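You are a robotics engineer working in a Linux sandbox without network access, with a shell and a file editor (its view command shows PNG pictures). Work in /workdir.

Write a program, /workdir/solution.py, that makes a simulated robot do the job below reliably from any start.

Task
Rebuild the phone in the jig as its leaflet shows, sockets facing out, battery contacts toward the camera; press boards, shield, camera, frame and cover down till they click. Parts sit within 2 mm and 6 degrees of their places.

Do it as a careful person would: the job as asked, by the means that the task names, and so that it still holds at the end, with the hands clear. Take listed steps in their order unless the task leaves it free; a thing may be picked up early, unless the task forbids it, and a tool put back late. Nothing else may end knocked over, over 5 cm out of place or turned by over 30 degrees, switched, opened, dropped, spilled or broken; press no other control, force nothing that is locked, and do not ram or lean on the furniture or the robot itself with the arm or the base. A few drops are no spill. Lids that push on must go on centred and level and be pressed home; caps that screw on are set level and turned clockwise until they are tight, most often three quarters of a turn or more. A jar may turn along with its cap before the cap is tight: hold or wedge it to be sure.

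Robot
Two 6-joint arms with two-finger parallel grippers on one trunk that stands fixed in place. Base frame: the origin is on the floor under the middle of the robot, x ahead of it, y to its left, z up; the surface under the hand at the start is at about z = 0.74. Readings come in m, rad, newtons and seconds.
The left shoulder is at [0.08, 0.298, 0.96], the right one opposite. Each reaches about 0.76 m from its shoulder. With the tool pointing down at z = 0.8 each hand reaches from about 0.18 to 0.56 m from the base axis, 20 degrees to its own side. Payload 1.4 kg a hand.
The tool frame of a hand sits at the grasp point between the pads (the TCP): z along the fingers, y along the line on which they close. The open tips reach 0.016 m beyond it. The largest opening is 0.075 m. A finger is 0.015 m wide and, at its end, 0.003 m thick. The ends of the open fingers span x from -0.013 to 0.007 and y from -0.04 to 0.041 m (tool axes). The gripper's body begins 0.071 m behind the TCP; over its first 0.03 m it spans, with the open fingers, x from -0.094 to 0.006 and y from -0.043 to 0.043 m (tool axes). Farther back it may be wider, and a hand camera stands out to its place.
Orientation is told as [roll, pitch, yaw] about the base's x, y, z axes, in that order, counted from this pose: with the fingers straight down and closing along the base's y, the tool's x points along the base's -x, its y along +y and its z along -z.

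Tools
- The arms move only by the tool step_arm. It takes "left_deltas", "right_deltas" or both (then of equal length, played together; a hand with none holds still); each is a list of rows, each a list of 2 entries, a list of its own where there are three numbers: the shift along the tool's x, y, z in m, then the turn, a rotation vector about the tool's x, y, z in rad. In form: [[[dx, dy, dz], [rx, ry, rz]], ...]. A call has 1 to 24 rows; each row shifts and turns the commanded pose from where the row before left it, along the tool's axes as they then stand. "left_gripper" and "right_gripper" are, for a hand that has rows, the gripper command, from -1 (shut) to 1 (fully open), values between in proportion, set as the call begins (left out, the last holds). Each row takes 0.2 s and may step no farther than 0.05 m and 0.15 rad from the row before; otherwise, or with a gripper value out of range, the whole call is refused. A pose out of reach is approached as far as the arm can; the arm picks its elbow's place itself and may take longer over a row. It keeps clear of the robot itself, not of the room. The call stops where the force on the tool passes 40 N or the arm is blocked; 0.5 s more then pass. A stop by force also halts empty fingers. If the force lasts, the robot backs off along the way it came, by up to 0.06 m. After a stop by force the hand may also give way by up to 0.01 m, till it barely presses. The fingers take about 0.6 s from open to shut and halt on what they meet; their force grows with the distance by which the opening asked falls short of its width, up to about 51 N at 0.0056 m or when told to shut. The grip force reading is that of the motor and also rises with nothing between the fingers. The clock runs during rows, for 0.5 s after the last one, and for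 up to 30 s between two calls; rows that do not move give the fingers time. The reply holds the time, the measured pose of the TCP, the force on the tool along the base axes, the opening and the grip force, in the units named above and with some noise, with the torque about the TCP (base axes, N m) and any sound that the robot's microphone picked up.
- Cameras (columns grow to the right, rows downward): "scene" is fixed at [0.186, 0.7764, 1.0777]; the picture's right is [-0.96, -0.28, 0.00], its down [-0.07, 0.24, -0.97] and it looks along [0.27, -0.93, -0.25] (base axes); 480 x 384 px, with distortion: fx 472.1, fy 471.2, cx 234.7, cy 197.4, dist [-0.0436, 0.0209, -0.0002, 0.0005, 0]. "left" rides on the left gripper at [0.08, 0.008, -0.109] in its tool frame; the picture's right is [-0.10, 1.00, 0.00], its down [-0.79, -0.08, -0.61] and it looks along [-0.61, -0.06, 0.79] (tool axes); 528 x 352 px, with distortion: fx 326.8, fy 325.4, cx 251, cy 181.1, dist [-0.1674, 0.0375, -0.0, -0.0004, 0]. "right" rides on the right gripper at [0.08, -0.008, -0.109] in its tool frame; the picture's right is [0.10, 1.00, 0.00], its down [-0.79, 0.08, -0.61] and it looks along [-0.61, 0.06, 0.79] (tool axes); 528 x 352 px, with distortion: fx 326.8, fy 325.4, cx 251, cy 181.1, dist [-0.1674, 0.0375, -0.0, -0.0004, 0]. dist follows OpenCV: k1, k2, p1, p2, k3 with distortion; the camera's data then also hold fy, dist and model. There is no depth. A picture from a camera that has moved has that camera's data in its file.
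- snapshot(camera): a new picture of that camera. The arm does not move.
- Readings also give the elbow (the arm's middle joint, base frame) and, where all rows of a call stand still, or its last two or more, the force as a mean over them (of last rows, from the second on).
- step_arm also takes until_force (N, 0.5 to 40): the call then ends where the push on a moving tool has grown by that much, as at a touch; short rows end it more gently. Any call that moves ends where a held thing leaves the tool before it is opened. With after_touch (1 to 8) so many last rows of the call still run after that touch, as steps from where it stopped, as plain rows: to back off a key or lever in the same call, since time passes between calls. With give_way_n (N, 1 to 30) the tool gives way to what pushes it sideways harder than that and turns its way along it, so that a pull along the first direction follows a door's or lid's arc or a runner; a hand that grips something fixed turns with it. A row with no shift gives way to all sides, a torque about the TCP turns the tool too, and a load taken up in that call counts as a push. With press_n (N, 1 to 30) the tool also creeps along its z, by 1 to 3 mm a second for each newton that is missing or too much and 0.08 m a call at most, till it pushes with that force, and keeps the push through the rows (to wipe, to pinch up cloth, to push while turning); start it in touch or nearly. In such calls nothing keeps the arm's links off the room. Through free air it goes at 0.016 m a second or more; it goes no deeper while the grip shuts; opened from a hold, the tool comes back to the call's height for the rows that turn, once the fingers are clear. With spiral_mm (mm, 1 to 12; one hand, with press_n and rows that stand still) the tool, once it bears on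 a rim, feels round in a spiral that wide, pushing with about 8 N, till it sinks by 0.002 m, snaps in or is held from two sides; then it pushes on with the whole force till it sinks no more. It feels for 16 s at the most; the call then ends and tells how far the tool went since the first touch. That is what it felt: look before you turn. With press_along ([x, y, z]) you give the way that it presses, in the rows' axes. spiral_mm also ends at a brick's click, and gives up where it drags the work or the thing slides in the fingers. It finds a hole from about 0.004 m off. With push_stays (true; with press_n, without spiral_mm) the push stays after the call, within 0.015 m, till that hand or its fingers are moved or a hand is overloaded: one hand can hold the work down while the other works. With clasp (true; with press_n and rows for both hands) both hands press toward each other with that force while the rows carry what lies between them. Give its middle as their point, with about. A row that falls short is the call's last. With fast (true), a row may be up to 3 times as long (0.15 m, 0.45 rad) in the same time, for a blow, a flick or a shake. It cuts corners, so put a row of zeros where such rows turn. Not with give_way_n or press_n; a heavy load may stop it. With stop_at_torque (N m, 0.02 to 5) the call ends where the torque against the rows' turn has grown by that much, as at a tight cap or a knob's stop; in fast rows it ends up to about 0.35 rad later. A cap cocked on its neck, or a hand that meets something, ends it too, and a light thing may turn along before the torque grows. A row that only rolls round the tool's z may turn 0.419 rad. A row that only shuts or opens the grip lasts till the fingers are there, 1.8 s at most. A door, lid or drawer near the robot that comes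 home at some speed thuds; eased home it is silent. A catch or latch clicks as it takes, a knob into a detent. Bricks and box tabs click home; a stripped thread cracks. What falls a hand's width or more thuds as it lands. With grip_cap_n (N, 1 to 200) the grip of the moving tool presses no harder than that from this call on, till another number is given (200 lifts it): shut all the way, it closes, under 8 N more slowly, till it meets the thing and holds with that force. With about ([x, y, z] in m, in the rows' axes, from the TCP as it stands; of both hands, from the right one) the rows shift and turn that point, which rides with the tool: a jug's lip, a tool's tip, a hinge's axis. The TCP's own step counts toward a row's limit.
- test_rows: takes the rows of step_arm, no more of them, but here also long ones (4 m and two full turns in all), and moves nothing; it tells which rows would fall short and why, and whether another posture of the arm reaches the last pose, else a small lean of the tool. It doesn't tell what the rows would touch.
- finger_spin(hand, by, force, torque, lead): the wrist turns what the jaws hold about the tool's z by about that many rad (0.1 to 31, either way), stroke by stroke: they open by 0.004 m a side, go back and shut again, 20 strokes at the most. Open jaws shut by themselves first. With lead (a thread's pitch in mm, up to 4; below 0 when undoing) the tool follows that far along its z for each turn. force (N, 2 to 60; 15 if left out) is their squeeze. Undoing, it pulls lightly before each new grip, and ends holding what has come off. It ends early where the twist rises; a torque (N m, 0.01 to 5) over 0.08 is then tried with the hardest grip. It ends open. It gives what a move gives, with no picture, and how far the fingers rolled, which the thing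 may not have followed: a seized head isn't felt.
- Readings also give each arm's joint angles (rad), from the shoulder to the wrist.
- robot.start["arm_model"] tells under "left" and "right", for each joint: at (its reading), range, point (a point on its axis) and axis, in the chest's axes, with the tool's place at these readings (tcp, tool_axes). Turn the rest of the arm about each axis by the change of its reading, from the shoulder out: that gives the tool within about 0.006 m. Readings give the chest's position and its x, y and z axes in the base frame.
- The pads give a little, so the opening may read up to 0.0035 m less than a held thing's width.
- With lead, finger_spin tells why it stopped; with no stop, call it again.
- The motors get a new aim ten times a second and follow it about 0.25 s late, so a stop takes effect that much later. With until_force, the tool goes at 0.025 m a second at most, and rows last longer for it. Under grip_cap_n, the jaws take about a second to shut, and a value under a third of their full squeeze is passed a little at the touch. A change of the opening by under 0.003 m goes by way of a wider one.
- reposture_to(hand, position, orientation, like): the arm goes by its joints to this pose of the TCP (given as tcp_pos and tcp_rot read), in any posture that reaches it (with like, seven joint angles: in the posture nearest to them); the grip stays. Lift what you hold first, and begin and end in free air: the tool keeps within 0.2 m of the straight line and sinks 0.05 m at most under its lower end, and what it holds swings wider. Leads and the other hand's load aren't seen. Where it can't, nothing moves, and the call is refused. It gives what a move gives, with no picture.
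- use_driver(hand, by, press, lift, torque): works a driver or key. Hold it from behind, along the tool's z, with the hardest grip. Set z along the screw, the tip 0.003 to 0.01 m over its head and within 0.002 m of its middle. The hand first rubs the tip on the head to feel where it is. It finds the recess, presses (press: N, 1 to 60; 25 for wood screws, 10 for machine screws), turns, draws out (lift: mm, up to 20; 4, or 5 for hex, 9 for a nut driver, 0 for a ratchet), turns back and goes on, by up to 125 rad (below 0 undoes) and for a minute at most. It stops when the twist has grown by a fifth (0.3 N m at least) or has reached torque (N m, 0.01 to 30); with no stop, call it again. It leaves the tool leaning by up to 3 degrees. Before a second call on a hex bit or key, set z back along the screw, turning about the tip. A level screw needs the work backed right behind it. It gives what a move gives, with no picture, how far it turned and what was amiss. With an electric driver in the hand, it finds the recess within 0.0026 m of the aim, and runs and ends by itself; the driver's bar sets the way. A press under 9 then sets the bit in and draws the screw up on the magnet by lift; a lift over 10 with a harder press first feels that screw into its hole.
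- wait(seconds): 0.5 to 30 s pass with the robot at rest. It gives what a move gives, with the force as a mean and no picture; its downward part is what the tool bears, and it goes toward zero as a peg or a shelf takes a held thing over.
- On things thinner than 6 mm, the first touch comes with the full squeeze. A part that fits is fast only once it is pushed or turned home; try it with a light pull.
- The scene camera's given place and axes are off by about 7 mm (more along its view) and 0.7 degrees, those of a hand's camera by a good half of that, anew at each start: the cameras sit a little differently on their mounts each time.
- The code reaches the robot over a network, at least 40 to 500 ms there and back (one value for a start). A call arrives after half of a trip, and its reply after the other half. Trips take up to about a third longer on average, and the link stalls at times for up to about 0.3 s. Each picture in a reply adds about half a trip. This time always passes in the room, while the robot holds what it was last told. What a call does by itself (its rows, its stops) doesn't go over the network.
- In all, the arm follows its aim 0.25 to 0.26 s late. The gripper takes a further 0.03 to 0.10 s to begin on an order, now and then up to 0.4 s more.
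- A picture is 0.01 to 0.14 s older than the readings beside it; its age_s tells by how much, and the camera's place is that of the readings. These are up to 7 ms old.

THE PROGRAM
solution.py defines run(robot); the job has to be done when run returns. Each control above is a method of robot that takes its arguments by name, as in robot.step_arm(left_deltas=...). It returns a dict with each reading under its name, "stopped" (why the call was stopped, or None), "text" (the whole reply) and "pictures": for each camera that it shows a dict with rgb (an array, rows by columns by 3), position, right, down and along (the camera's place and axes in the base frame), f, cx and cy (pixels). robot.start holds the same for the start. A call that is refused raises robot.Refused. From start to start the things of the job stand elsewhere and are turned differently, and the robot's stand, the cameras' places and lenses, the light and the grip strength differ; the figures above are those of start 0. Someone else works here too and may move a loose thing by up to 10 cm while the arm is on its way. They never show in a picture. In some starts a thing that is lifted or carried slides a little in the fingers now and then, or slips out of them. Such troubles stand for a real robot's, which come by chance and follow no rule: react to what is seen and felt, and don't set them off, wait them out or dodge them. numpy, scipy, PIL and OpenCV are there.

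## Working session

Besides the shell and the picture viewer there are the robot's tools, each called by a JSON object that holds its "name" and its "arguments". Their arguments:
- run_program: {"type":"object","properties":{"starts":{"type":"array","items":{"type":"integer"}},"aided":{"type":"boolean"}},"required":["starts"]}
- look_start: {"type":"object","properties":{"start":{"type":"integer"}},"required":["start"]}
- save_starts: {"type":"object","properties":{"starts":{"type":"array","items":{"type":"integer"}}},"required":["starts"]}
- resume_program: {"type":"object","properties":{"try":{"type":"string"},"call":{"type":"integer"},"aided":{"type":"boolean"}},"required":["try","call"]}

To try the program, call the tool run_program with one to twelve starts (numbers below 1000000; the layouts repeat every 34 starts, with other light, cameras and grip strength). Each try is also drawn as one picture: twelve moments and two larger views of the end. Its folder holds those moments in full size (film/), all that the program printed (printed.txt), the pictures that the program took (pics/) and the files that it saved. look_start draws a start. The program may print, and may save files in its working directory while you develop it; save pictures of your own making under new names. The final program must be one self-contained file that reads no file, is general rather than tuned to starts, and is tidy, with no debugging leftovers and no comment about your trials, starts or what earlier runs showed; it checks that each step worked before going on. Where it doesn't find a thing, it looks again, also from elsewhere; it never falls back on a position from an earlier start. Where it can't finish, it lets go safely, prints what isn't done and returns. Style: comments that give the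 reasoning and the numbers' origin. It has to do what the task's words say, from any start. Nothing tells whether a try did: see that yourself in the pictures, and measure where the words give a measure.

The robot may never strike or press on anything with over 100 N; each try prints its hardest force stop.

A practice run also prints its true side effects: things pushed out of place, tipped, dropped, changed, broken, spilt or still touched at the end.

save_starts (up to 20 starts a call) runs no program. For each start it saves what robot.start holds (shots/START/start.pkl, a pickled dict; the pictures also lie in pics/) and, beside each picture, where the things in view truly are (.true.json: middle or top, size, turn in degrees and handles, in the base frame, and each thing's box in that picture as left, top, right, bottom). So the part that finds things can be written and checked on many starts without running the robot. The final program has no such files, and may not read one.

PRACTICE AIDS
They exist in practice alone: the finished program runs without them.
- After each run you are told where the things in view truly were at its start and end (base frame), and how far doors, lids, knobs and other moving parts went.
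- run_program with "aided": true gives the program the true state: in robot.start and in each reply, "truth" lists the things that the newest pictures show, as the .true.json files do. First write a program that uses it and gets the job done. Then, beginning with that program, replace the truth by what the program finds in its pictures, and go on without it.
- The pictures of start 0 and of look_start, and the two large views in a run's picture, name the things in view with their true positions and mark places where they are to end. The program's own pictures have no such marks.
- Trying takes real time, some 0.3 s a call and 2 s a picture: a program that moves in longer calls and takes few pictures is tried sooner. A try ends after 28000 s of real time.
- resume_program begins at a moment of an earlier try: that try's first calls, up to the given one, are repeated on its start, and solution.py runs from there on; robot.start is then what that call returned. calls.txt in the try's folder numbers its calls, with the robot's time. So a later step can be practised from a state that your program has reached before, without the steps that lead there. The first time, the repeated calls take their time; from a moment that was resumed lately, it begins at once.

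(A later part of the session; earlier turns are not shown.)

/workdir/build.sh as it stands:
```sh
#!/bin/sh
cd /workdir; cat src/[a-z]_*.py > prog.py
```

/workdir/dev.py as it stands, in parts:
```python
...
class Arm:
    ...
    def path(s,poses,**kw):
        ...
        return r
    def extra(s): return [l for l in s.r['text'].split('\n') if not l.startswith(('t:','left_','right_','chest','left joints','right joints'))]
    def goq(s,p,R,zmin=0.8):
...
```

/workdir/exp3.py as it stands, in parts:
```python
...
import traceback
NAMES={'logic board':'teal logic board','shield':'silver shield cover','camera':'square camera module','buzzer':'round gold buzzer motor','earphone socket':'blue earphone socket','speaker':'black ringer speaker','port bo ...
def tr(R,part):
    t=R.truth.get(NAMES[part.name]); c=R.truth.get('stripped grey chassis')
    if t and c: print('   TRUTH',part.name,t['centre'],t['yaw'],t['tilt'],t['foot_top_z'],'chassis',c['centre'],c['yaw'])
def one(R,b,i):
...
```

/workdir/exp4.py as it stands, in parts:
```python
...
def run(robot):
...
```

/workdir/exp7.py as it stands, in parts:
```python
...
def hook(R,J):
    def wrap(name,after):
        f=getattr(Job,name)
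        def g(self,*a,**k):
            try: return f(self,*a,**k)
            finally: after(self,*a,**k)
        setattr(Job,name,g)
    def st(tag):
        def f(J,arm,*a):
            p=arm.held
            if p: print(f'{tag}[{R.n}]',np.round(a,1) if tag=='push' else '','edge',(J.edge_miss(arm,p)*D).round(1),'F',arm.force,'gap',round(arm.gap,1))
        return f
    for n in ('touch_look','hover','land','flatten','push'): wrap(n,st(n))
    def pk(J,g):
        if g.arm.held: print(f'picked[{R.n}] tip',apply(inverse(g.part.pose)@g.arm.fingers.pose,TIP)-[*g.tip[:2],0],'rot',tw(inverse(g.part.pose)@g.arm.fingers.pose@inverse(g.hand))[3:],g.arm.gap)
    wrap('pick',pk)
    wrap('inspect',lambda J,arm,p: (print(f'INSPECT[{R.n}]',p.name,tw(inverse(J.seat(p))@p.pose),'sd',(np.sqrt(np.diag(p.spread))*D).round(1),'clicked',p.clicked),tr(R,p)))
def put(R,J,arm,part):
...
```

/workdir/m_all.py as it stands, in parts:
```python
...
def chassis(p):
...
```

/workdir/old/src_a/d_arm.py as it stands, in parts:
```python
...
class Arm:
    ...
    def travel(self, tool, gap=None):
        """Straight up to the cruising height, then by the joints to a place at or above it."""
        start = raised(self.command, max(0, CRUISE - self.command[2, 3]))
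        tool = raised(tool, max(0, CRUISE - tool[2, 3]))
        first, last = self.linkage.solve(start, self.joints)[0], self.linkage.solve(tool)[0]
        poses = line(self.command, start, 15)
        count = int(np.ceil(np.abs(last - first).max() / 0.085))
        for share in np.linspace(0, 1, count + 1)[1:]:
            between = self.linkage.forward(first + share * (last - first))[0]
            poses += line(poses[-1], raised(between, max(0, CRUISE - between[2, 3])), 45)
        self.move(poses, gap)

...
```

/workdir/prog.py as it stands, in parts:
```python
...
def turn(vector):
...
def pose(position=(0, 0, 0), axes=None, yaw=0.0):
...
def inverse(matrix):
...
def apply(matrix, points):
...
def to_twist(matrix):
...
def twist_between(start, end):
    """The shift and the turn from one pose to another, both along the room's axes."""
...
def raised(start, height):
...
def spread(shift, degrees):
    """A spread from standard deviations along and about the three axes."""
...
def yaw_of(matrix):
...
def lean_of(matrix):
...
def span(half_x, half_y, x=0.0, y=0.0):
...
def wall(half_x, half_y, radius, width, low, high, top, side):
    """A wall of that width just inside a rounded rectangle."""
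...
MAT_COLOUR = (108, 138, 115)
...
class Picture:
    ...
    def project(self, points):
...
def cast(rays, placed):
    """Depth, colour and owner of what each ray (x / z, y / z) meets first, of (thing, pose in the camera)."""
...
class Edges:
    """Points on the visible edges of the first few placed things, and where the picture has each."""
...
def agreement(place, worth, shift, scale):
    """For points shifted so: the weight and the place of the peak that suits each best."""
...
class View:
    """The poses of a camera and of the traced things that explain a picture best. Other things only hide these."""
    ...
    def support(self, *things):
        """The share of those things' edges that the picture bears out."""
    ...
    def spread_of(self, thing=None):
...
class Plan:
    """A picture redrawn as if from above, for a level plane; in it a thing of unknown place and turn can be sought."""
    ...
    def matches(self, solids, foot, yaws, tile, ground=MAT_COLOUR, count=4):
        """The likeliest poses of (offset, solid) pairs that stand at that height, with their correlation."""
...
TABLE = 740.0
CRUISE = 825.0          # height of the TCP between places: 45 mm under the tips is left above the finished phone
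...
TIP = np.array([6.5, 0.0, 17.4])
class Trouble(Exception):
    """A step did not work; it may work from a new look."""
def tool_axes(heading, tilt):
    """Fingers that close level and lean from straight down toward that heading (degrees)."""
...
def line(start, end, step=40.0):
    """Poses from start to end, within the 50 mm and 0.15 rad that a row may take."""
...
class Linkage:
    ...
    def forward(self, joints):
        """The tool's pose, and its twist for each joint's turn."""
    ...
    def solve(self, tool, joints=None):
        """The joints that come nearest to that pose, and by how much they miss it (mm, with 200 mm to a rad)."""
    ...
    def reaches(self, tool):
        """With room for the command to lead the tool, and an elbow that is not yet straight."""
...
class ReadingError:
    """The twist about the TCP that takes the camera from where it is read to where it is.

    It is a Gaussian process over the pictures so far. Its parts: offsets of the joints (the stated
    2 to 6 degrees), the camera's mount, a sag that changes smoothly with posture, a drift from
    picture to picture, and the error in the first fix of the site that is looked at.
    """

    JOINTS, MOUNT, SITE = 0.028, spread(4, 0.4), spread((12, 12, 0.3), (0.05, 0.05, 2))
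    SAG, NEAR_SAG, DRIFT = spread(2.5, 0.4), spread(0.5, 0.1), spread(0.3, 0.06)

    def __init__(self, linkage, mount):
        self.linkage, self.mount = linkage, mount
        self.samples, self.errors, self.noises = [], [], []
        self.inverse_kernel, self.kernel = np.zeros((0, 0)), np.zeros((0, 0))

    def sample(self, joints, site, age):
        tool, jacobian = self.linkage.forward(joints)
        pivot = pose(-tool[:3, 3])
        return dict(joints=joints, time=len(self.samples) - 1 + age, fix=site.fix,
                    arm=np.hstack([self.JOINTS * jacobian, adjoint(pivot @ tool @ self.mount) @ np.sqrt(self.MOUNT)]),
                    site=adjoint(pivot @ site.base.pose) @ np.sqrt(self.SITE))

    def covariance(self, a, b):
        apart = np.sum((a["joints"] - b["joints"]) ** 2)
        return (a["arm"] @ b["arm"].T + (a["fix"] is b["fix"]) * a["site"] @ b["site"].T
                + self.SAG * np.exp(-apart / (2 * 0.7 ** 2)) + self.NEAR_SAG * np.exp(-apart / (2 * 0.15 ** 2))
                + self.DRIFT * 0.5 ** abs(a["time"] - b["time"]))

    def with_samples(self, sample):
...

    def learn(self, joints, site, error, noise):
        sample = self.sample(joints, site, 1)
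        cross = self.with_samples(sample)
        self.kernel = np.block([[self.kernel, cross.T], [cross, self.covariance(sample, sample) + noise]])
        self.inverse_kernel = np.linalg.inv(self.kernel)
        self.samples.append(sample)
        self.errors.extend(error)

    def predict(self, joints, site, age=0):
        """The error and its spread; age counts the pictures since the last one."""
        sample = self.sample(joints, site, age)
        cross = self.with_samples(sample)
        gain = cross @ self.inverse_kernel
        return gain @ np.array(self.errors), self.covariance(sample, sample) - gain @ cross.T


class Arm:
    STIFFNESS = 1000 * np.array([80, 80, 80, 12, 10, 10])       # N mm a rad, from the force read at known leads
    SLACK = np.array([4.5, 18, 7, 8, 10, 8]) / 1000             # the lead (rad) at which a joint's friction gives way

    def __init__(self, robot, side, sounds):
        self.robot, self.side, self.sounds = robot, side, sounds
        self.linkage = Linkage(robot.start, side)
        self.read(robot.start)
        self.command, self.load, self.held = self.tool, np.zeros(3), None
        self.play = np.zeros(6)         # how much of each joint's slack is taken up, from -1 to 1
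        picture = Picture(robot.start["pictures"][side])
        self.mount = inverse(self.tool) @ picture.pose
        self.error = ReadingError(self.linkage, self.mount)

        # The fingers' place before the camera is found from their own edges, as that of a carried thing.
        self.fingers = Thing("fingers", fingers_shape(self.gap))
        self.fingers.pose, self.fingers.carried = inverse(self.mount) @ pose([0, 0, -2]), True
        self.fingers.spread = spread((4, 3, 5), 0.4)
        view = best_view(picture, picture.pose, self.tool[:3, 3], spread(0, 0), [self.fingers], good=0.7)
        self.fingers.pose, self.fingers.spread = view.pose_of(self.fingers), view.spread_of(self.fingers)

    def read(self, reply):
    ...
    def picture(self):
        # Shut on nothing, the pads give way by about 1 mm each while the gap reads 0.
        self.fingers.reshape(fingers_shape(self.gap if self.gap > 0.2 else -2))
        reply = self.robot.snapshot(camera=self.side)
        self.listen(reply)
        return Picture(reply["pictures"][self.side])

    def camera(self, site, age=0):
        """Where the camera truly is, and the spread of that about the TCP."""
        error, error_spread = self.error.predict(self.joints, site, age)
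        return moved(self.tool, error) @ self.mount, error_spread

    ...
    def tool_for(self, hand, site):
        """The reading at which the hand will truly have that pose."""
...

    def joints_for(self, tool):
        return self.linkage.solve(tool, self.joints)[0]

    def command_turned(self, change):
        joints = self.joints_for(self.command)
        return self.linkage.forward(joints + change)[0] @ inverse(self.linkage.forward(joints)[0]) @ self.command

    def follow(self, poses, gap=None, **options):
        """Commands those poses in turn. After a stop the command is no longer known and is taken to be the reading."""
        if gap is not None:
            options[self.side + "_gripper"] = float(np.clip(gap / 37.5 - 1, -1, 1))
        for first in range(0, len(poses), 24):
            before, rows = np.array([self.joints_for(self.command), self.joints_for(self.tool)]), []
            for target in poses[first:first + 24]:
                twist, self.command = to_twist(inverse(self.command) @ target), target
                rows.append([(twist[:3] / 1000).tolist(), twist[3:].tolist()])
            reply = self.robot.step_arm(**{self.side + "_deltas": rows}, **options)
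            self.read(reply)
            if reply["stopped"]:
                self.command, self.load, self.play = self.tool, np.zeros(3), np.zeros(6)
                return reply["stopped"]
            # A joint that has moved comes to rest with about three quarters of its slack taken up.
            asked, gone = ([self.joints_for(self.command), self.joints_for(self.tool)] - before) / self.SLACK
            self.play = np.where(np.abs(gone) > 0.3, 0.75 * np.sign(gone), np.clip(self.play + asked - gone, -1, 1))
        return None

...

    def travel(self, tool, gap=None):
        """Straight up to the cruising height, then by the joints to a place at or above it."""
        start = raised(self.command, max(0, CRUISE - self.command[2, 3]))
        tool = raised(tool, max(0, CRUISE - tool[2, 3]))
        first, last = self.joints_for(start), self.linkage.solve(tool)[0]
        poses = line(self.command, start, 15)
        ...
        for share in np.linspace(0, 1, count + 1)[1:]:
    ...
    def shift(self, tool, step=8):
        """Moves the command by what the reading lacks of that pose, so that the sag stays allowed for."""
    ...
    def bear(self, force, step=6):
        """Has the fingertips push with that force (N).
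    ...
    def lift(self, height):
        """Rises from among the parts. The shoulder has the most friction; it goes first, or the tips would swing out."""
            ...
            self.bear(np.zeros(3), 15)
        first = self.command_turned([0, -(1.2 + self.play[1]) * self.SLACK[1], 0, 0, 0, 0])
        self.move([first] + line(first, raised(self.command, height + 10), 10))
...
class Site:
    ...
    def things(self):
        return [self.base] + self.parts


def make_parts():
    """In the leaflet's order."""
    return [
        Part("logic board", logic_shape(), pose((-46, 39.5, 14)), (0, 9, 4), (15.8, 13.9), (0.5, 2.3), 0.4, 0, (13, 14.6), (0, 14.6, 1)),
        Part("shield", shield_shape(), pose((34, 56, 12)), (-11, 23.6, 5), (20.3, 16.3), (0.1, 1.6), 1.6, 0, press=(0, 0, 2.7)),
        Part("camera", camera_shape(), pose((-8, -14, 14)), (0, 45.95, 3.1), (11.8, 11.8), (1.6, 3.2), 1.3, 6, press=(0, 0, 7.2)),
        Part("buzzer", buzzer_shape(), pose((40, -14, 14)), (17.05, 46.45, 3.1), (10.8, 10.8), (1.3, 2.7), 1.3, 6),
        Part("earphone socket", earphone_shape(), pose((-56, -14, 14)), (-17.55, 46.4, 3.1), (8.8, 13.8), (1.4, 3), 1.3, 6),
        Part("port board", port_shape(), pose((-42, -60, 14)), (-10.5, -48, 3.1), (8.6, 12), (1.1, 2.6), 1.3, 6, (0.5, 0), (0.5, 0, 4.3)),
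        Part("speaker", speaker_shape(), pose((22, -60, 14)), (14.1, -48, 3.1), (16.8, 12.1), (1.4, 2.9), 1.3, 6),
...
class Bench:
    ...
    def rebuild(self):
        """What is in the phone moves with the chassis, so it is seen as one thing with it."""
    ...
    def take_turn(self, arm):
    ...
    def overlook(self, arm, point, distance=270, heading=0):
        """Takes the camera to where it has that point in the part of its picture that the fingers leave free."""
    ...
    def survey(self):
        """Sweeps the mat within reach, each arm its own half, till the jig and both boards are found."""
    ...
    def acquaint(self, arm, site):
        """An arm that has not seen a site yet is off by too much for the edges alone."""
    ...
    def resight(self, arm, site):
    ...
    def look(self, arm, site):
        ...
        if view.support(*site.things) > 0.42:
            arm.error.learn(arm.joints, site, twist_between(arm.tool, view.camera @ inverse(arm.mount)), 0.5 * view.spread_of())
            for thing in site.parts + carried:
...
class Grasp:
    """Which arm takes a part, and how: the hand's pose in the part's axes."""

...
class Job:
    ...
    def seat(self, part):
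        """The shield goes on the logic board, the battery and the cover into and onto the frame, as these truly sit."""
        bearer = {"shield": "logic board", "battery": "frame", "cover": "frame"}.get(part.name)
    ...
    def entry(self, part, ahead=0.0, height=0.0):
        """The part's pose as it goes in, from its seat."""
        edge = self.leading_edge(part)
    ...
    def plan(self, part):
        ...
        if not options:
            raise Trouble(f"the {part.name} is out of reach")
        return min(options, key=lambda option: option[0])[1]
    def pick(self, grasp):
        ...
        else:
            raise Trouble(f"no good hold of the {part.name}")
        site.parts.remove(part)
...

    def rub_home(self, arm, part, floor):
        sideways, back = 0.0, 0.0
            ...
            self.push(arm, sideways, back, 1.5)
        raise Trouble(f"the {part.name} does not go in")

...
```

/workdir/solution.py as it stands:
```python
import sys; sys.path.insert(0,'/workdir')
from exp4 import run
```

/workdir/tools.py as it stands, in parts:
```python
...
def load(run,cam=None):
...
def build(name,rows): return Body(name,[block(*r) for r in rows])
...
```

View /workdir/v/a.png

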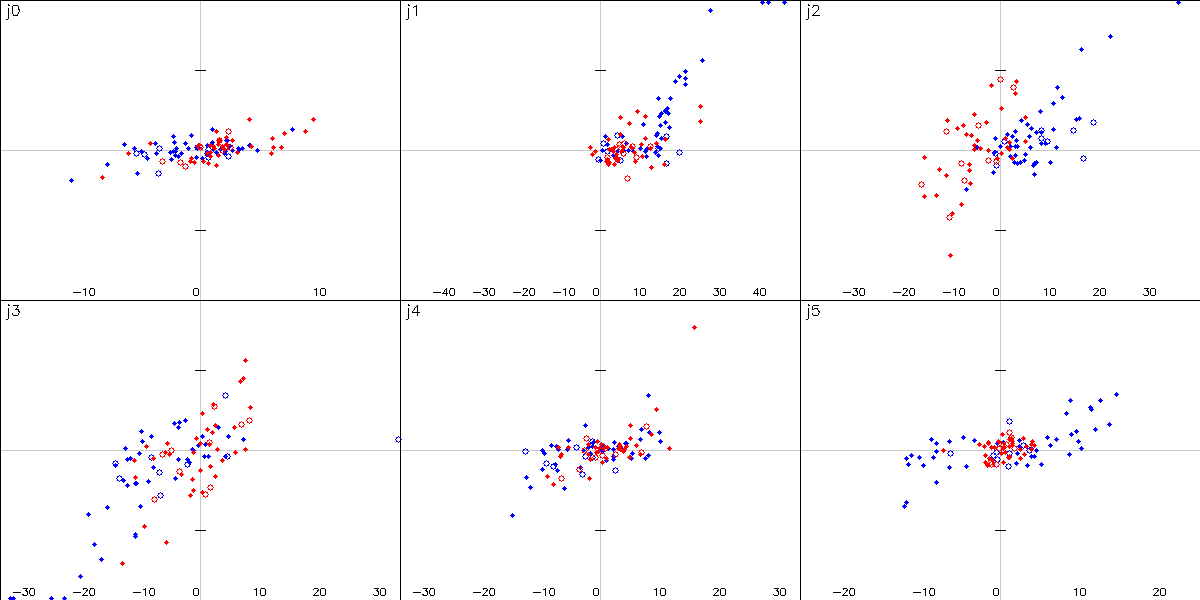

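```bash
cd /workdir && python3 - <<'EOF'
s=open('src/d_arm.py').read()
s=s.replace('''    SLACK = np.array([4.5, 18, 7, 8, 10, 8]) / 1000             # the lead (rad) at which a joint's friction gives way
''','')
s=s.replace('''        self.play = np.zeros(6)         # how much of each joint's slack is taken up, from -1 to 1
''','')
a=s.index('    def joints_for('); b=s.index('    def travel(')
s=s[:a]+'''    def command_turned(self, change):
        joints = self.linkage.solve(self.command, self.joints)[0]
        return self.linkage.forward(joints + change)[0] @ inverse(self.linkage.forward(joints)[0]) @ self.command

    def move(self, poses, gap=None):
        """Commands those poses in turn. After a stop the command is the reading."""
        options = {} if gap is None else {self.side + "_gripper": float(np.clip(gap / 37.5 - 1, -1, 1))}
        for first in range(0, len(poses), 24):
            rows = []
            for target in poses[first:first + 24]:
                twist, self.command = to_twist(inverse(self.command) @ target), target
                rows.append([(twist[:3] / 1000).tolist(), twist[3:].tolist()])
            reply = self.robot.step_arm(**{self.side + "_deltas": rows}, **options)
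            self.read(reply)
            if reply["stopped"]:
                self.command, self.load = self.tool, np.zeros(3)
                raise Trouble(reply["stopped"])

    def grip(self, gap):
        self.move([self.command] * 2, gap)

'''+s[b:]
s=s.replace('self.joints_for(start)','self.linkage.solve(start, self.joints)[0]')
s=s.replace('''[0, -(1.2 + self.play[1]) * self.SLACK[1], 0, 0, 0, 0]''','''[0, -0.03, 0, 0, 0, 0]''')
s=s.replace('''    picture to picture, and the error in the first fix of the site that is looked at.
''','''    picture to picture, the links' bending while the hand pushes (0.4 mm a newton), and the error in
    the first fix of the site that is looked at.
''').replace('''SAG, NEAR_SAG, DRIFT = spread(2.5, 0.4), spread(0.5, 0.1), spread(0.3, 0.06)''','''SAG, NEAR_SAG, DRIFT, BENDING = spread(2.5, 0.4), spread(0.5, 0.1), spread(0.4, 0.06), spread(0.8, 0.2)''')
s=s.replace('''    def sample(self, joints, site, age):''','''    def sample(self, joints, site, age, pushing):''').replace('fix=site.fix,\n','fix=site.fix, pushing=pushing,\n')
s=s.replace('''                + self.DRIFT * 0.5 ** abs(a["time"] - b["time"]))''','''                + self.DRIFT * 0.5 ** abs(a["time"] - b["time"])
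                + self.BENDING * a["pushing"] * b["pushing"] * 0.8 ** abs(a["time"] - b["time"]))''')
s=s.replace('''    def learn(self, joints, site, error, noise):
        sample = self.sample(joints, site, 1)''','''    def learn(self, joints, site, error, noise, pushing=False):
        sample = self.sample(joints, site, 1, pushing)''')
s=s.replace('''    def predict(self, joints, site, age=0):''','''    def predict(self, joints, site, age=0, pushing=False):''').replace('sample = self.sample(joints, site, age)\n','sample = self.sample(joints, site, age, pushing)\n')
s=s.replace('self.error.predict(self.joints, site, age)','self.error.predict(self.joints, site, age, self.load.any())')
open('src/d_arm.py','w').write(s)

s=open('src/e_bench.py').read()
s=s.replace('0.5 * view.spread_of())','0.5 * view.spread_of(),\n                            arm.load.any())')
s=s.replace("1.3, 6, press=(0, 0, 7.2))","1.3, 5, press=(0, 0, 7.2))").replace("1.3, 6, (0.5, 0)","1.3, 5, (0.5, 0)").replace("(10.8, 10.8), (1.3, 2.7)","(10.8, 10.8), (1, 2.4)")
s=s.rstrip('\n')+'''

    def nearest_site(self, point):
        return min(self.sites, key=lambda site: np.linalg.norm(site.base.pose[:2, 3] - point[:2]))

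    def spot(self, arm, part, view):
        """Seeks a part all over a picture, lying on whatever is there. Gives the view that fits, or None."""
        picture, camera = view.picture, view.camera
        others = [thing for site in self.sites for thing in site.things if thing is not part]
        placed = [(thing, inverse(camera) @ thing.pose) for thing in others]
        cell = max(0.7, part.half.max() / 16)
        plan = Plan(picture, camera, [(arm.fingers, arm.fingers.pose)], span(170, 170, *(camera @ [0, 0, 230, 1])[:2]),
                    TABLE + 6 + part.height, cell)
        solids, best = [(np.eye(4), solid) for solid in part.solids], None
        for ground in (MAT_COLOUR, (165, 165, 162), (70, 72, 75)):
            for _, at in plan.matches(solids, TABLE + 6, range(0, 360, 15), 120, ground, 5):
                # It rests on the first thing that lies behind it in the picture, or else on the mat.
                ray = raised(at, part.height / 2)[:3, 3] - camera[:3, 3]
                inward = ray @ camera[:3, :3]
                foot = max(TABLE, camera[2, 3] + ray[2] * cast(inward[None, :2] / inward[2], placed)[0][0] / inward[2])
                twin = copy.copy(part)
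                twin.pose = pose(camera[:3, 3] + ray * (foot + part.height / 2 - camera[2, 3]) / ray[2] - [0, 0, part.height / 2], at[:3, :3])
                twin.spread = spread((2, 2, 1), (3, 3, 8))
                fit = View(picture, camera, at[:3, 3], spread(0, 0), [twin], others + [arm.fingers])
                if fit.support(twin) > 0.55 and (best is None or fit.merit > best.merit):
                    best = fit
        return best

    def search(self, part, point):
        """Looks for a part round the point where it was last, from ever farther around."""
        for x, y in [(0, 0), (0, 0), (-70, 0), (0, 90), (0, -90), (70, 0), (-80, 130), (-80, -130), (60, 170), (60, -170), (-170, 0)]:
            target = np.array([point[0] + x, point[1] + y, TABLE + 6])
            site = self.nearest_site(target)
            for arm in sorted(self.arms, key=lambda arm: np.linalg.norm(arm.linkage.points[0] - target)):
                self.acquaint(arm, site)
                if self.overlook(arm, target, 230):
                    fit = self.spot(arm, part, self.look(arm, site))
                    if fit is not None:
                        part.pose, part.spread = fit.poses[0], fit.spread_of(fit.traced[0]) + self.AT_REST
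                        site.receive(part)
                        return
                    break
        raise Trouble(f"the {part.name} is not to be found")

'''
s=s.replace('''        return [self.base] + self.parts
''','''        return [self.base] + self.parts

    def receive(self, part):
        part.site, part.carried = self, False
        self.parts.append(part)

    def give_up(self, part):
        part.site = None
        self.parts.remove(part)
''')
open('src/e_bench.py','w').write(s)
EOF
cat > src/f_job.py <<'EOF'

# ---------------------------------------------------------------------------------------------
# The job.

DEGREES = np.repeat([1, 180 / np.pi], 3)        # shows a twist in mm and degrees


class Grasp:
    """Which arm takes a part, and how: the hand's pose in the part's axes."""

    def __init__(self, arm, part, heading, tilt):
        self.arm, self.part, self.heading = arm, part, heading
        self.width = part.widths[heading // 90 % 2]
        # The tilted tips cover a triangle of the part's sides, about 2.5 mm high; its middle goes to the hold.
        slope = np.tan(np.radians(tilt))
        ahead = min(1.2, (2.5 / slope - 2.5 * slope) / 3)
        self.hand = pose(axes=tool_axes(90 + heading, tilt))
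        self.tip = np.r_[part.hold, np.mean(part.tips)] - apply(pose(yaw=heading), [0, ahead, 0])
        self.hand[:3, 3] = self.tip - self.hand[:3, :3] @ TIP


def levelled(at):
    return pose(at[:3, 3], yaw=yaw_of(at))


class Job:
    SQUEEZE = 3.0       # mm by which the opening asked falls short of a part's width: about 25 N
    JOLTED = spread((0.4, 0.4, 0.1), (0.15, 0.1, 0.3))

    def __init__(self, robot):
        self.bench = Bench(robot)
        self.jig, self.chassis = self.bench.jig, self.bench.chassis
        self.grasp = None       # the last one taken

    # Places

    def seat(self, part):
        """The shield goes on the logic board, the battery and the cover into and onto the frame, as these truly sit."""
        bearer = {"shield": "logic board", "battery": "frame", "cover": "frame"}.get(part.name)
        for other, at in self.bench.built.items():
            if other.name == bearer:
                return self.chassis.pose @ pose([*at[:2, 3], other.seat[2, 3]], yaw=yaw_of(at)) @ inverse(other.seat) @ part.seat
        return self.chassis.pose @ part.seat

    @staticmethod
    def leading_edge(part):
        return pose([0, -np.sign(part.pitch) * part.half[1], 0])

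    def entry(self, part, ahead=0.0, height=0.0):
        """The part's pose as it goes in, from its seat."""
        edge = self.leading_edge(part)
        return pose([0, ahead, height]) @ edge @ pose(axes=turn([np.radians(part.pitch), 0, 0])) @ inverse(edge)

    def offset(self, part):
        """A part's pose from its seat."""
        return inverse(self.seat(part)) @ (self.grasp.arm.camera(self.jig)[0] @ part.pose if part.carried else part.pose)

    def edge_miss(self, part):
        edge = self.leading_edge(part)
        return to_twist(inverse(edge) @ self.offset(part) @ edge)

    def tips_on(self, part):
        """Where the fingertips are on the held part."""
        return apply(inverse(part.pose) @ self.grasp.arm.fingers.pose, TIP)

    # Taking a part

    def plan(self, part, goals, site, headings):
        """The best grasp that reaches a part where it lies and at those goals, or None.

        An upright hand sees best and a bent elbow moves most finely. Past a tilt of 50 degrees
        the hand's camera would come down on the table.
        """
        options = []
        for arm, heading in itertools.product(self.bench.arms, headings):
            for tilt in range(20, 51, 5) if part.widths[heading // 90 % 2] else []:
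                grasp, elbow = Grasp(arm, part, heading, tilt), 1.0
                for at, where in [(levelled(part.pose), part.site)] + [(goal, site) for goal in goals]:
                    tool = arm.tool_for(at @ grasp.hand, where)
                    if not arm.linkage.reaches(tool):
                        break
                    elbow = min(elbow, arm.linkage.solve(tool)[0][2])
                else:
                    options.append((tilt + abs(heading) / 10 + 40 * (1 - elbow), grasp))
        return min(options, key=lambda option: option[0])[1] if options else None

    def fetch(self, part):
        """Takes a part so that it can go into the phone; failing that, first lays it down better turned."""
        seat = self.seat(part)
        headings = (0, -90, 90) if part.name == "battery" else (0,)
        grasp = self.plan(part, [seat, seat @ self.entry(part)], self.jig, headings)
        if grasp:
            return self.pick(grasp)
        board, place = self.resting_place(part)
        for angle in sorted(range(-150, 151, 30), key=abs):
            goal = pose(place[:3, 3], yaw=yaw_of(seat) + angle)
            grasp = self.plan(part, [goal], board, (0, -90, 90, 180))
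            if grasp:
                self.pick(grasp)
                return self.set_down(part, goal @ grasp.hand, board)
        raise Trouble(f"the {part.name} is out of reach")

    def resting_place(self, part):
        """A large part has its posts. A small one is safer on the free patch amid the white board."""
        board = next(board for board in self.bench.boards if part in board.layout)
        return board, board.base.pose @ (part.home if part.half.max() > 15 else pose((10, 20, 5.6)))

    def look_at(self, arm, part):
        """Looks at a part that is to be taken. If it is not where it was, it counts as lost."""
        site = part.site
        for again in (False, True):
            view = self.bench.look(arm, site)
            if view.support(*site.things) < 0.42 and not again:
                self.bench.resight(arm, site)
                raise Trouble(f"the {site.base.name} was not where it had been")
            if view.support(part) > 0.35:
                return
        site.give_up(part)
        raise Trouble(f"the {part.name} is not where it was")

    def pick(self, grasp):
        bench, arm, part, site = self.bench, grasp.arm, grasp.part, grasp.part.site
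        self.grasp = grasp
        bench.take_turn(arm)
        bench.acquaint(arm, site)
        # In the phone, and round the logic board's can, the fingers have only 2.5 mm a side.
        gap = grasp.width + (4.5 if part.hold[0] > 5 or site is self.jig and part.half.max() < 15 else 8)
        low, high = part.tips
        window = np.array([1, 1.1 if part.half.max() < 8 else 1.6, 0.35 * (high - low), 1.5, 0.6 if grasp.width > 30 else 1.2, 1.5])

        def target(height):
            return arm.tool_for(raised(levelled(part.pose) @ grasp.hand, height), site)

        def tips():
            return levelled(part.pose) @ pose(grasp.tip, yaw=grasp.heading)

        def tips_within(margin):
            return (np.abs(apply(inverse(tips()) @ arm.hand(site), TIP)) < window[:3] * margin).all()

        arm.travel(target(45), gap)
        self.look_at(arm, part)
        arm.shift(target(13))
        arm.creep(target(7), tips(), (1.5, 2, 2, 2, 2, 2))
        self.look_at(arm, part)
        for _ in range(8):
            arm.creep(target(0), tips(), window)
            self.look_at(arm, part)
            if not tips_within([1.6, 1.3, 1.3]):
                continue
            arm.grip(grasp.width - self.SQUEEZE)
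            # Closing may slide the part; in the phone it may also right it.
            part.spread = spread((1, 1, 0.5), (4, 4, 3)) if site is self.jig else spread((1, 1, 0.12), (1, 1, 2))
            bench.look(arm, site)
            if self.holds() and tips_within([2, 2, 1.6]):
                break
            arm.grip(gap)
            part.spread = part.spread + spread((1, 1, 0.1), (1, 1, 2))
        else:
            raise Trouble(f"no good hold of the {part.name}")
        site.give_up(part)
        part.pose, part.carried, arm.held = inverse(arm.camera(site)[0]) @ part.pose, True, part
        part.spread, part.clicked = part.spread + spread(0.15, 0.7), False
        arm.lift(35)

    def holds(self):
        """The pads give by about 1 mm on a part; on nothing the jaws come to the opening asked."""
        return -0.7 * self.SQUEEZE < self.grasp.arm.gap - self.grasp.width < 1.5

    def let_go(self, part, site):
        arm = self.grasp.arm
        arm.bear(np.array([0, 0, -0.5]))
        part.pose, arm.held = arm.camera(site)[0] @ part.pose, None
        part.spread = spread((1, 1, 0.7), (4, 4, 3))
        site.receive(part)
        arm.grip(self.grasp.width + (3 if part.half.max() < 15 else 6))
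        arm.lift(35)

    def set_down(self, part, hand, board):
        """Lays the held part down, with the hand turned as in that pose."""
        arm, bench = self.grasp.arm, self.bench
        place = self.resting_place(part)[1]

        def target(height):
            at = hand @ inverse(arm.fingers.pose) @ part.pose
            lowest = min(apply(at, part.corners)[:, 2].min(), apply(hand, TIP)[2])
            return arm.tool_for(pose([*(place[:2, 3] - at[:2, 3]), place[2, 3] - lowest + height]) @ hand, board)

        bench.acquaint(arm, board)
        arm.travel(target(45))
        bench.look(arm, board)
        arm.shift(target(13))
        for height in (6, 0.5):
            arm.creep(target(height), place, (1.5, 1.5, 1, 2, 2, 2))
            bench.look(arm, board)
        self.let_go(part, board)
        part.pose = pose([*part.pose[:2, 3], place[2, 3]], yaw=yaw_of(part.pose))
        part.spread = spread((2, 2, 0.1), (0.5, 0.5, 5))

    # Putting it in

    def look_in(self, arm):
        """A look at the phone, which has 1.3 mm of play in the jig and shifts when it is touched."""
        if arm.load.any():
            self.chassis.spread = self.chassis.spread + self.JOLTED
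        view = self.bench.look(arm, self.jig)
        if arm.held and not self.holds():
            raise Trouble(f"the {arm.held.name} has left the fingers")
        return view

    def hover(self, arm, part):
        """Brings the leading edge to 1.6 mm over the rim. Gives False if the part has slid too far in the fingers."""
        edge = self.leading_edge(part)
        ahead = 1.3 * bool(part.pitch)

        def target(height):
            return arm.tool_for(self.seat(part) @ self.entry(part, ahead, height) @ inverse(part.pose) @ arm.fingers.pose, self.jig)

        def well_held():
            slid = DEGREES * to_twist(inverse(part.pose) @ arm.fingers.pose @ inverse(self.grasp.hand))
            return self.tips_on(part)[2] > part.tips[0] - 1 and np.abs(slid[3:]).max() < 12 and arm.linkage.reaches(target(0))

        self.bench.acquaint(arm, self.jig)
        if not well_held():
            return False
        arm.travel(target(45))
        self.look_in(arm)
        if not well_held():
            return False
        arm.shift(target(part.rim + 13))
        arm.creep(target(part.rim + 7), self.seat(part) @ edge, (1.5, 2, 2, 2, 2, 2))
        self.look_in(arm)
        # The ends of a part may be 0.4 mm out by its turn; the pockets leave 0.6 mm.
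        window = np.array([0.6, 0.8, 0.9, 1.2, *np.minimum(1.5, np.degrees(0.4 / part.half))])
        for _ in range(5):
            if not well_held():
                return False
            arm.creep(target(part.rim + 1.6), self.seat(part) @ edge, window)
            self.look_in(arm)
            miss = DEGREES * self.edge_miss(part) - [0, ahead, part.rim + 1.6, part.pitch, 0, 0]
            if (np.abs(miss) < 1.4 * window).all():
                return True
        raise Trouble(f"the {part.name} does not come to rest over its place")

    def push(self, arm, x, y, down):
        arm.bear(self.chassis.pose[:3, :3] @ [x, y, -down])

    def clicked(self):
        return "snap" in self.bench.sounds

    def land(self, arm, part):
        """Lowers the part till it rests on its seat or on the rim. Gives the height that it can get down to."""
        floor = max(0, part.rim - self.tips_on(part)[2]) if part.pitch > 0 else 0
        idle, height = 0, self.edge_miss(part)[2]
        while idle < 4 and height > floor + 0.6 and not self.clicked():
            arm.move(line(arm.command, raised(arm.command, -1.5), 0.8))
            before, height = height, self.edge_miss(part)[2]
            idle = max(0, idle + 1.5 - 2 * (before - height))
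        self.push(arm, 0, 0, 1.5)
        return floor

    def rub_home(self, arm, part, floor):
        """Slides the part under a light push: sideways by sight, then back till its leading edge meets the wall."""
        sideways, back = 0.0, 0.0
        for _ in range(10):
            if self.clicked():
                return
            self.look_in(arm)
            x, y, z = self.edge_miss(part)[:3]
            if y < -2.4 or abs(x) > 3.5:
                break
            if back <= -2.5 and abs(x) < 1.1 if part.pitch else np.hypot(x, y) < 0.8:
                return
            if abs(x) > 0.45:
                sideways = np.clip(sideways * (sideways * x < 0) - np.sign(x) * min(1.2, 0.3 + 0.7 * abs(x)), -3.5, 3.5)
            else:
                sideways *= 0.3
            if not part.pitch:
                back = np.clip(back * (back * y < 0) - np.clip(y, -1, 1), -3, 3)
            elif abs(x) < 0.7 or z < floor + 0.5:
                back = max(-2.5, back - 1.25)
            self.push(arm, sideways, back, 1.5)
        raise Trouble(f"the {part.name} does not go in")

    def press_held(self, arm, part):
        """Presses while the fingers still keep the part from turning. A lid is kept hooked on its far edge."""
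        sideways = 0
        for force in (3, 4.5, 6, 8, 11):
            if self.clicked():
                break
            if part.pitch < 0 and force > 3:
                self.look_in(arm)
                x = apply(self.offset(part), [0, -part.half[1], 0])[0]
                sideways = sideways * (sideways * x < 0) - np.clip(2 * x, -2, 2)
            self.push(arm, sideways, -2.5 if part.pitch < 0 else -1 * (part.pitch > 0), force)

    def insert(self, part):
        arm = self.grasp.arm
        if not self.hover(arm, part):
            board, place = self.resting_place(part)
            return self.set_down(part, pose(place[:3, 3], yaw=yaw_of(self.seat(part))) @ self.grasp.hand, board)
        self.rub_home(arm, part, self.land(arm, part))
        if part.press:
            self.press_held(arm, part)
        self.let_go(part, self.jig)
        self.inspect(arm, part)

    # Checking and mending

    def inspect(self, arm, part):
        """Measures a part in the phone from as steeply above as the arm can."""
        self.chassis.spread = self.chassis.spread + 4 * self.JOLTED
        for distance, heading in ((150, 0), (170, 25), (170, -25)):
            if self.bench.overlook(arm, self.seat(part)[:3, 3], distance + part.half[1], heading):
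                part.pose, part.spread = self.seat(part), spread((1, 1, 0.7), (4, 4, 3))
                if self.bench.look(arm, self.jig).support(part) > 0.4:
                    return
        self.jig.give_up(part)
        raise Trouble(f"the {part.name} is not in its place")

    def within(self, part, shift, height):
        """The task allows 2 mm and 6 degrees; a quarter of that is left for the error of measuring."""
        miss = DEGREES * to_twist(self.offset(part))
        lean = min(4.5, np.degrees(1.2 / part.half.max()) + 0.5) * height
        return np.hypot(*miss[:2]) < shift and miss[2] < height and np.hypot(*miss[3:5]) < lean and abs(miss[5]) < 4.5

    def nudge(self, part):
        """With the shut fingertips on a part, rubs it toward its seat and presses it down."""
        point = apply(part.pose, part.press or (0, 0, part.height))
        for tilt, arm in itertools.product(range(20, 51, 5), self.bench.arms):
            hand = pose(axes=tool_axes(90 + yaw_of(self.chassis.pose), tilt))
            hand[:3, 3] = point - hand[:3, :3] @ TIP
            tool = arm.tool_for(hand, self.jig)
            if arm.linkage.reaches(tool) and arm.linkage.solve(tool)[0][2] > 0.7:
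                break
        else:
            raise Trouble(f"the {part.name} is out of reach")
        self.bench.take_turn(arm)
        self.bench.acquaint(arm, self.jig)
        arm.travel(arm.tool_for(raised(hand, 45), self.jig), 0)
        self.look_in(arm)
        arm.shift(arm.tool_for(raised(hand, 13), self.jig))
        for height, window in ((6, 1.5), (2.5, 0.9), (0.6, 0.9)):
            self.look_in(arm)
            arm.creep(arm.tool_for(raised(hand, height), self.jig), pose(point), (window, window, window, 3, 3, 3))
        away = self.offset(part)[:2, 3]
        way = -away / max(np.linalg.norm(away), 1)
        steps = [(0, 2.5), (1.5, 2.5), (2.5, 3), (3, 3.5), (0, 3)] * int(np.linalg.norm(away) > 0.5)
        for sideways, force in steps + [(0, force) for force in (3, 6, 9, 13, 18) if part.press]:
            if not self.clicked():
                self.push(arm, *(sideways * way), force)
        arm.lift(35)
        self.inspect(arm, part)

    def recover(self, part):
        """Gets the hands clear after a step has failed. A part that has left the fingers counts as lost."""
        for arm in self.bench.arms:
            if arm.held and not self.holds():
                part.pose, part.carried, arm.held = arm.camera(self.jig)[0] @ part.pose, False, None
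            if arm.held and self.clicked():
                self.let_go(part, self.jig)
            elif arm.tool[2, 3] < CRUISE - 20:
                arm.lift(35)

    def install(self, part):
        """Works on a part till it is seen in its place, and has clicked if it is to."""
        nudged = False
        for _ in range(14):
            self.bench.sounds.clear()
            try:
                if part.carried:
                    self.insert(part)
                    nudged = False
                elif part.site is None:
                    self.bench.search(part, part.pose[:3, 3])
                elif part.site is not self.jig:
                    self.fetch(part)
                elif self.within(part, 1.5, 1) and (part.clicked or not part.press):
                    self.jig.give_up(part)
                    self.bench.built[part] = inverse(self.chassis.pose) @ part.pose
                    return self.bench.rebuild()
                elif self.within(part, 3, 3.5) and not part.clicked and not nudged:
                    nudged = True
                    self.nudge(part)
                else:
                    self.fetch(part)
            except Trouble as trouble:
                print(trouble)
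                self.recover(part)
            part.clicked = part.clicked or self.clicked()
        raise Trouble(f"the {part.name} does not get into its place")
EOF
cat > devh.py <<'EOF'
"""development harness"""
import sys,time,pickle,os,traceback; sys.path.insert(0,'/workdir')
os.environ['OMP_NUM_THREADS']='1'
import numpy as np, cv2
import prog as S
from prog import *
np.set_printoptions(precision=2,suppress=True,linewidth=200)
SKIP=('stopped in','t:','left_','right_','chest','left joints','right joints')
NAMES={'logic board':'teal logic board','shield':'silver shield cover','camera':'square camera module','buzzer':'round gold buzzer motor','earphone socket':'blue earphone socket','speaker':'black ringer speaker','port board':'green port board','frame':'white middle frame','battery':'slim black battery','cover':'red back cover'}
def tr(R,part):
    t=R.truth.get(NAMES[part.name]); c=R.truth.get('stripped grey chassis')
    if t and c:
        d=1000*(np.array(t['centre'])-c['centre']); print(f"   TRUTH[{t['n']}]",part.name,'xy',np.round([-d[1]-part.seat[0,3],d[0]-part.seat[1,3]],1),'yaw',t['yaw']-c['yaw'],'tilt',t['tilt'],t['foot_top_z'],'chassis',c['centre'],c['yaw'])
class Rob:
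    def __init__(s,robot,start=None,n=0): s.robot=robot; s.start=start or robot.start; s.Refused=robot.Refused; s.n=n; s.truth={}; s.t=0; s.t0=time.time()
    def __getstate__(s): return {}
    def __getattr__(s,name):
        if name.startswith('__'): raise AttributeError(name)
        def f(**kw):
            r=getattr(s.robot,name)(**kw); s.n+=1; s.t=r.get('t',s.t)
            for t in r.get('truth',[]) or []: s.truth[t['name']]=dict(t,n=s.n)
            if name!='snapshot':
                ex=[l[:110] for l in r['text'].split('\n') if l.strip() and not l.startswith(SKIP)]
                if ex or r.get('stopped'): print(f'   [{s.n}] t={s.t}',r.get("stopped") or '',ex)
            return r
        return f
def gam(im,g=0.65): return (255*(np.clip(im,0,255)/255)**g).astype(np.uint8)[...,::-1].copy()
def zoom(view,centre=None,half=(70,50),scale=4,mode='pd'):
    P=view.picture
    if centre is None:
        f=[at for t,at in view.placed if t.name=='fingers'][0]; centre=apply(f,TIP+[0,0,3])
    elif isinstance(centre,str): centre=[at for t,at in view.placed if t.name.startswith(centre)][0][:3,3]
    c=P.project(np.array(centre,float)); hx,hy=half
    X,Y=np.meshgrid(np.arange(hx,-hx,-1/scale),np.arange(hy,-hy,-1/scale)); uv=np.stack([X,Y],-1)+c
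    im=gam(P.sample(uv)); out=[]
    if 'p' in mode: out.append(im.copy())
    if 'd' in mode:
        E=Edges(P,view.placed,len(view.traced),3); d=im.copy()
        w,pl=agreement(E.place,E.worth,np.zeros(len(E.place)),1.0) if len(E.place) else ([],[])
        for u,ww,wt in zip(E.uv,w,E.weight):
            a=(np.array(half)-(u-c))*scale
            cv2.circle(d,tuple((a*16).astype(int)),18,(0,255,0) if ww>0.2*wt else (0,0,255),-1,cv2.LINE_AA,4)
        out.append(d)
    if 'r' in mode: out.append(gam(cv2.GaussianBlur(cast(uv/P.f,view.placed)[1][...,:3].astype(np.float32),(0,0),0.5*scale)))
    return np.hstack(out)
def tw(T): return (to_twist(T)*DEGREES).round(1)
def instrument(R):
    os.makedirs('z',exist_ok=True)
    look0=S.Bench.look; sight0=S.Bench.sight; cr0=S.Arm.creep
    def look(self,arm,site,*a,**k):
        cam,sp=arm.camera(site,1); t0=time.process_time(); v=look0(self,arm,site,*a,**k); t0=time.process_time()-t0
        d=twist_between(cam@inverse(arm.mount),v.camera@inverse(arm.mount))*DEGREES
        print(f' look[{R.n}] {arm.side[0]} {t0:.1f}s q{v.support(*[t for t in v.traced if not t.carried]):.2f} d',d.round(1),' '.join(f'{t.name[:3]}{v.support(t):.2f}' for t,n in zip(v.traced,v.sought) if n>3))
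        w=copy.copy(v); w.picture=copy.copy(v.picture); w.picture.rgb=v.picture.rgb.astype(np.uint8)
        pickle.dump(w,open(f'z/{R.n:03d}.pkl','wb'))
        return v
    def sight(self,arm,site,*a,**k):
        ok=sight0(self,arm,site,*a,**k); print(f' sight[{R.n}]',arm.side,site.base.name,ok,(site.base.pose[:3,3].round(),round(float(yaw_of(site.base.pose)),1)) if ok else ''); return ok
    def creep(self,tool,frame,*a,**k):
        tr=[]; mv=self.move
        m=lambda: -to_twist(inverse(frame)@tool@inverse(self.tool)@frame)
        tr.append(m())
        def move(*aa,**kk): mv(*aa,**kk); tr.append(m())
        self.move=move
        try: ok=cr0(self,tool,frame,*a,**k)
        finally: del self.move
        print(f'  creep[{R.n}] {ok}',' '.join('(%.1f %.1f %.1f)'%tuple(x[:3]) for x in tr),'rot',(57.3*m()[3:]).round(1))
        return ok
    S.Arm.creep=creep; S.Bench.look=look; S.Bench.sight=sight
    def wrap(name,after=None,before=None,cls=Job):
        f=getattr(cls,name)
        def g(self,*a,**k):
            if before: before(self,*a,**k)
            r=f(self,*a,**k)
            if after: after(self,*a,**k)
            return r
        setattr(cls,name,g)
    def st(tag):
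        def f(J,arm,*a):
            p=arm.held
            if p: print(f'{tag}[{R.n}]',np.round(a,1) if tag=='.push' else '','edge',(J.edge_miss(p)*DEGREES).round(1),'F',arm.force,'tips',J.tips_on(p).round(1),round(arm.gap,1))
            elif tag=='.push': print(f'.push[{R.n}]',np.round(a,1),arm.force)
        return f
    wrap('look_in',st('.look')); wrap('push',st('.push')); wrap('hover',st('hover')); wrap('rub_home',st('rubbed'))
    wrap('pick',lambda J,g: print(f'picked[{R.n}] tip',(J.tips_on(g.part)-[*g.tip[:2],0]).round(1),'rot',tw(inverse(g.part.pose)@g.arm.fingers.pose@inverse(g.hand))[3:],round(g.arm.gap,1)),
         lambda J,g: print(f'pick[{R.n}]',g.part.name,g.arm.side,g.heading,round(180-lean_of(g.hand))))
    wrap('inspect',lambda J,arm,p: (print(f'INSPECT[{R.n}]',p.name,tw(J.offset(p)),'sd',(np.sqrt(np.diag(p.spread))*DEGREES).round(1),J.bench.sounds),tr(R,p)))
    wrap('insert',None,lambda J,p: checkpoint(R,J,f'{R.n}'))
    wrap('install',None,lambda J,p: (print('=====',p.name),checkpoint(R,J,f'{R.n}')))
    wrap('recover',None,lambda J,p: (print(f'RECOVER[{R.n}]',J.grasp and J.grasp.arm.gap),tr(R,p)))
    wrap('nudge',None,lambda J,p: print(f'NUDGE[{R.n}]'))
    wrap('set_down',None,lambda J,*a: print(f'SETDOWN[{R.n}]'))
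    wrap('search',lambda b,p,*a: (print(f'FOUND[{R.n}]',tw(p.pose)),tr(R,p)),lambda b,p,*a: print(f'SEARCH[{R.n}]'),Bench)
def loadview(f):
    v=pickle.load(open(f,'rb')); v.picture.rgb=v.picture.rgb.astype(np.float32); return v
def checkpoint(R,obj,tag):
    pickle.dump((R.n,R.start,obj),open(f'ck_{tag}.pkl','wb')); print(f'.ck {tag} t={R.t} real={time.time()-R.t0:.0f}')
def restore(robot,f):
    n,start,J=pickle.load(open(f,'rb')); R=Rob(robot,start,n)
    for a in J.bench.arms: a.robot=R
    return R,J
def main(robot,ck=None,which=range(10)):
    if ck: R,J=restore(robot,ck); instrument(R)
    else: R=Rob(robot); instrument(R); J=Job(R)
    try:
        if not ck: J.bench.survey()
        for i in which:
            if J.bench.parts[i] not in J.bench.built: J.install(J.bench.parts[i])
    except Exception: traceback.print_exc(file=sys.stdout)
    print(f'END calls {R.n} real {time.time()-R.t0:.0f}'); print('\n'*3000)
EOF
cat > mk.sh <<'EOF'
#!/bin/sh
cd /workdir; ./build.sh; python3 -c "import devh" && printf "import sys; sys.path.insert(0,'/workdir')\nimport devh\ndef run(robot): devh.main(robot,$1)\n" > solution.py; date
EOF
cat > sh.sh <<'EOF'
#!/bin/sh
grep -v '^$\|^ look\|^  creep\|^\.\|^ sight' /workdir/runs/$1*/printed.txt -h | cut -c1-170
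EOF
chmod +x mk.sh sh.sh; ./mk.sh ""
```

```text
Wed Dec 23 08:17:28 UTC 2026
```

{"name": "run_program", "arguments": {"starts": [41], "aided": true}}

```text
start 41: the program ran to its end; ended at 408 s after 196 calls; force stops 0; side effects: none; picture: runs/023_start41/film.png
truly, at the start (base frame, m): blue earphone socket middle [0.509, 0.185, 0.756], turned -87.0 degrees; round gold buzzer motor middle [0.514, 0.089, 0.756], turned -87.0 degrees; black ringer speaker middle [0.467, 0.105, 0.756], turned -87.0 degrees; slim black battery middle [0.395, -0.159, 0.757], turned -19.0 degrees; teal logic board middle [0.563, 0.177, 0.756], turned -87.0 degrees; silver shield cover middle [0.584, 0.098, 0.753], turned -87.0 degrees; square camera module middle [0.512, 0.137, 0.758], turned -87.0 degrees; green port board middle [0.464, 0.168, 0.756], turned -87.0 degrees; white middle frame middle [0.507, -0.15, 0.755], turned -109.0 degrees; red back cover middle [0.475, -0.236, 0.755], turned -109.0 degrees; grey parts board middle [0.466, -0.184, 0.749], turned -109.0 degrees; cracked display middle [0.453, 0.403, 0.756], turned -90.0 degrees; stripped grey chassis middle [0.523, -0.002, 0.767], turned -90.0 degrees; black spares board middle [0.453, 0.403, 0.747], turned -90.0 degrees; white parts board middle [0.526, 0.129, 0.747], turned -87.0 degrees; red scrap tray middle [0.578, 0.388, 0.75], turned -90.0 degrees
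truly, at the end (base frame, m): blue earphone socket middle [0.509, 0.185, 0.756], turned -87.0 degrees; round gold buzzer motor middle [0.514, 0.089, 0.756], turned -87.0 degrees; black ringer speaker middle [0.467, 0.105, 0.756], turned -87.0 degrees; slim black battery middle [0.395, -0.159, 0.757], turned -19.0 degrees; teal logic board middle [0.532, -0.002, 0.77], turned -90.0 degrees; silver shield cover middle [0.546, 0.01, 0.771], turned -89.0 degrees; square camera module middle [0.512, 0.137, 0.758], turned -87.0 degrees; green port board middle [0.464, 0.168, 0.756], turned -87.0 degrees; white middle frame middle [0.507, -0.15, 0.755], turned -109.0 degrees; red back cover middle [0.475, -0.236, 0.755], turned -109.0 degrees; stripped grey chassis middle [0.523, -0.002, 0.767], turned -90.0 degrees; white parts board middle [0.526, 0.129, 0.747], turned -87.0 degrees; grey parts board middle [0.466, -0.184, 0.749], turned -109.0 degrees; phone rebuild leaflet middle [0.765, 0.022, 0.873], turned -85.0 degrees; red scrap tray middle [0.578, 0.388, 0.75], turned -90.0 degrees
```

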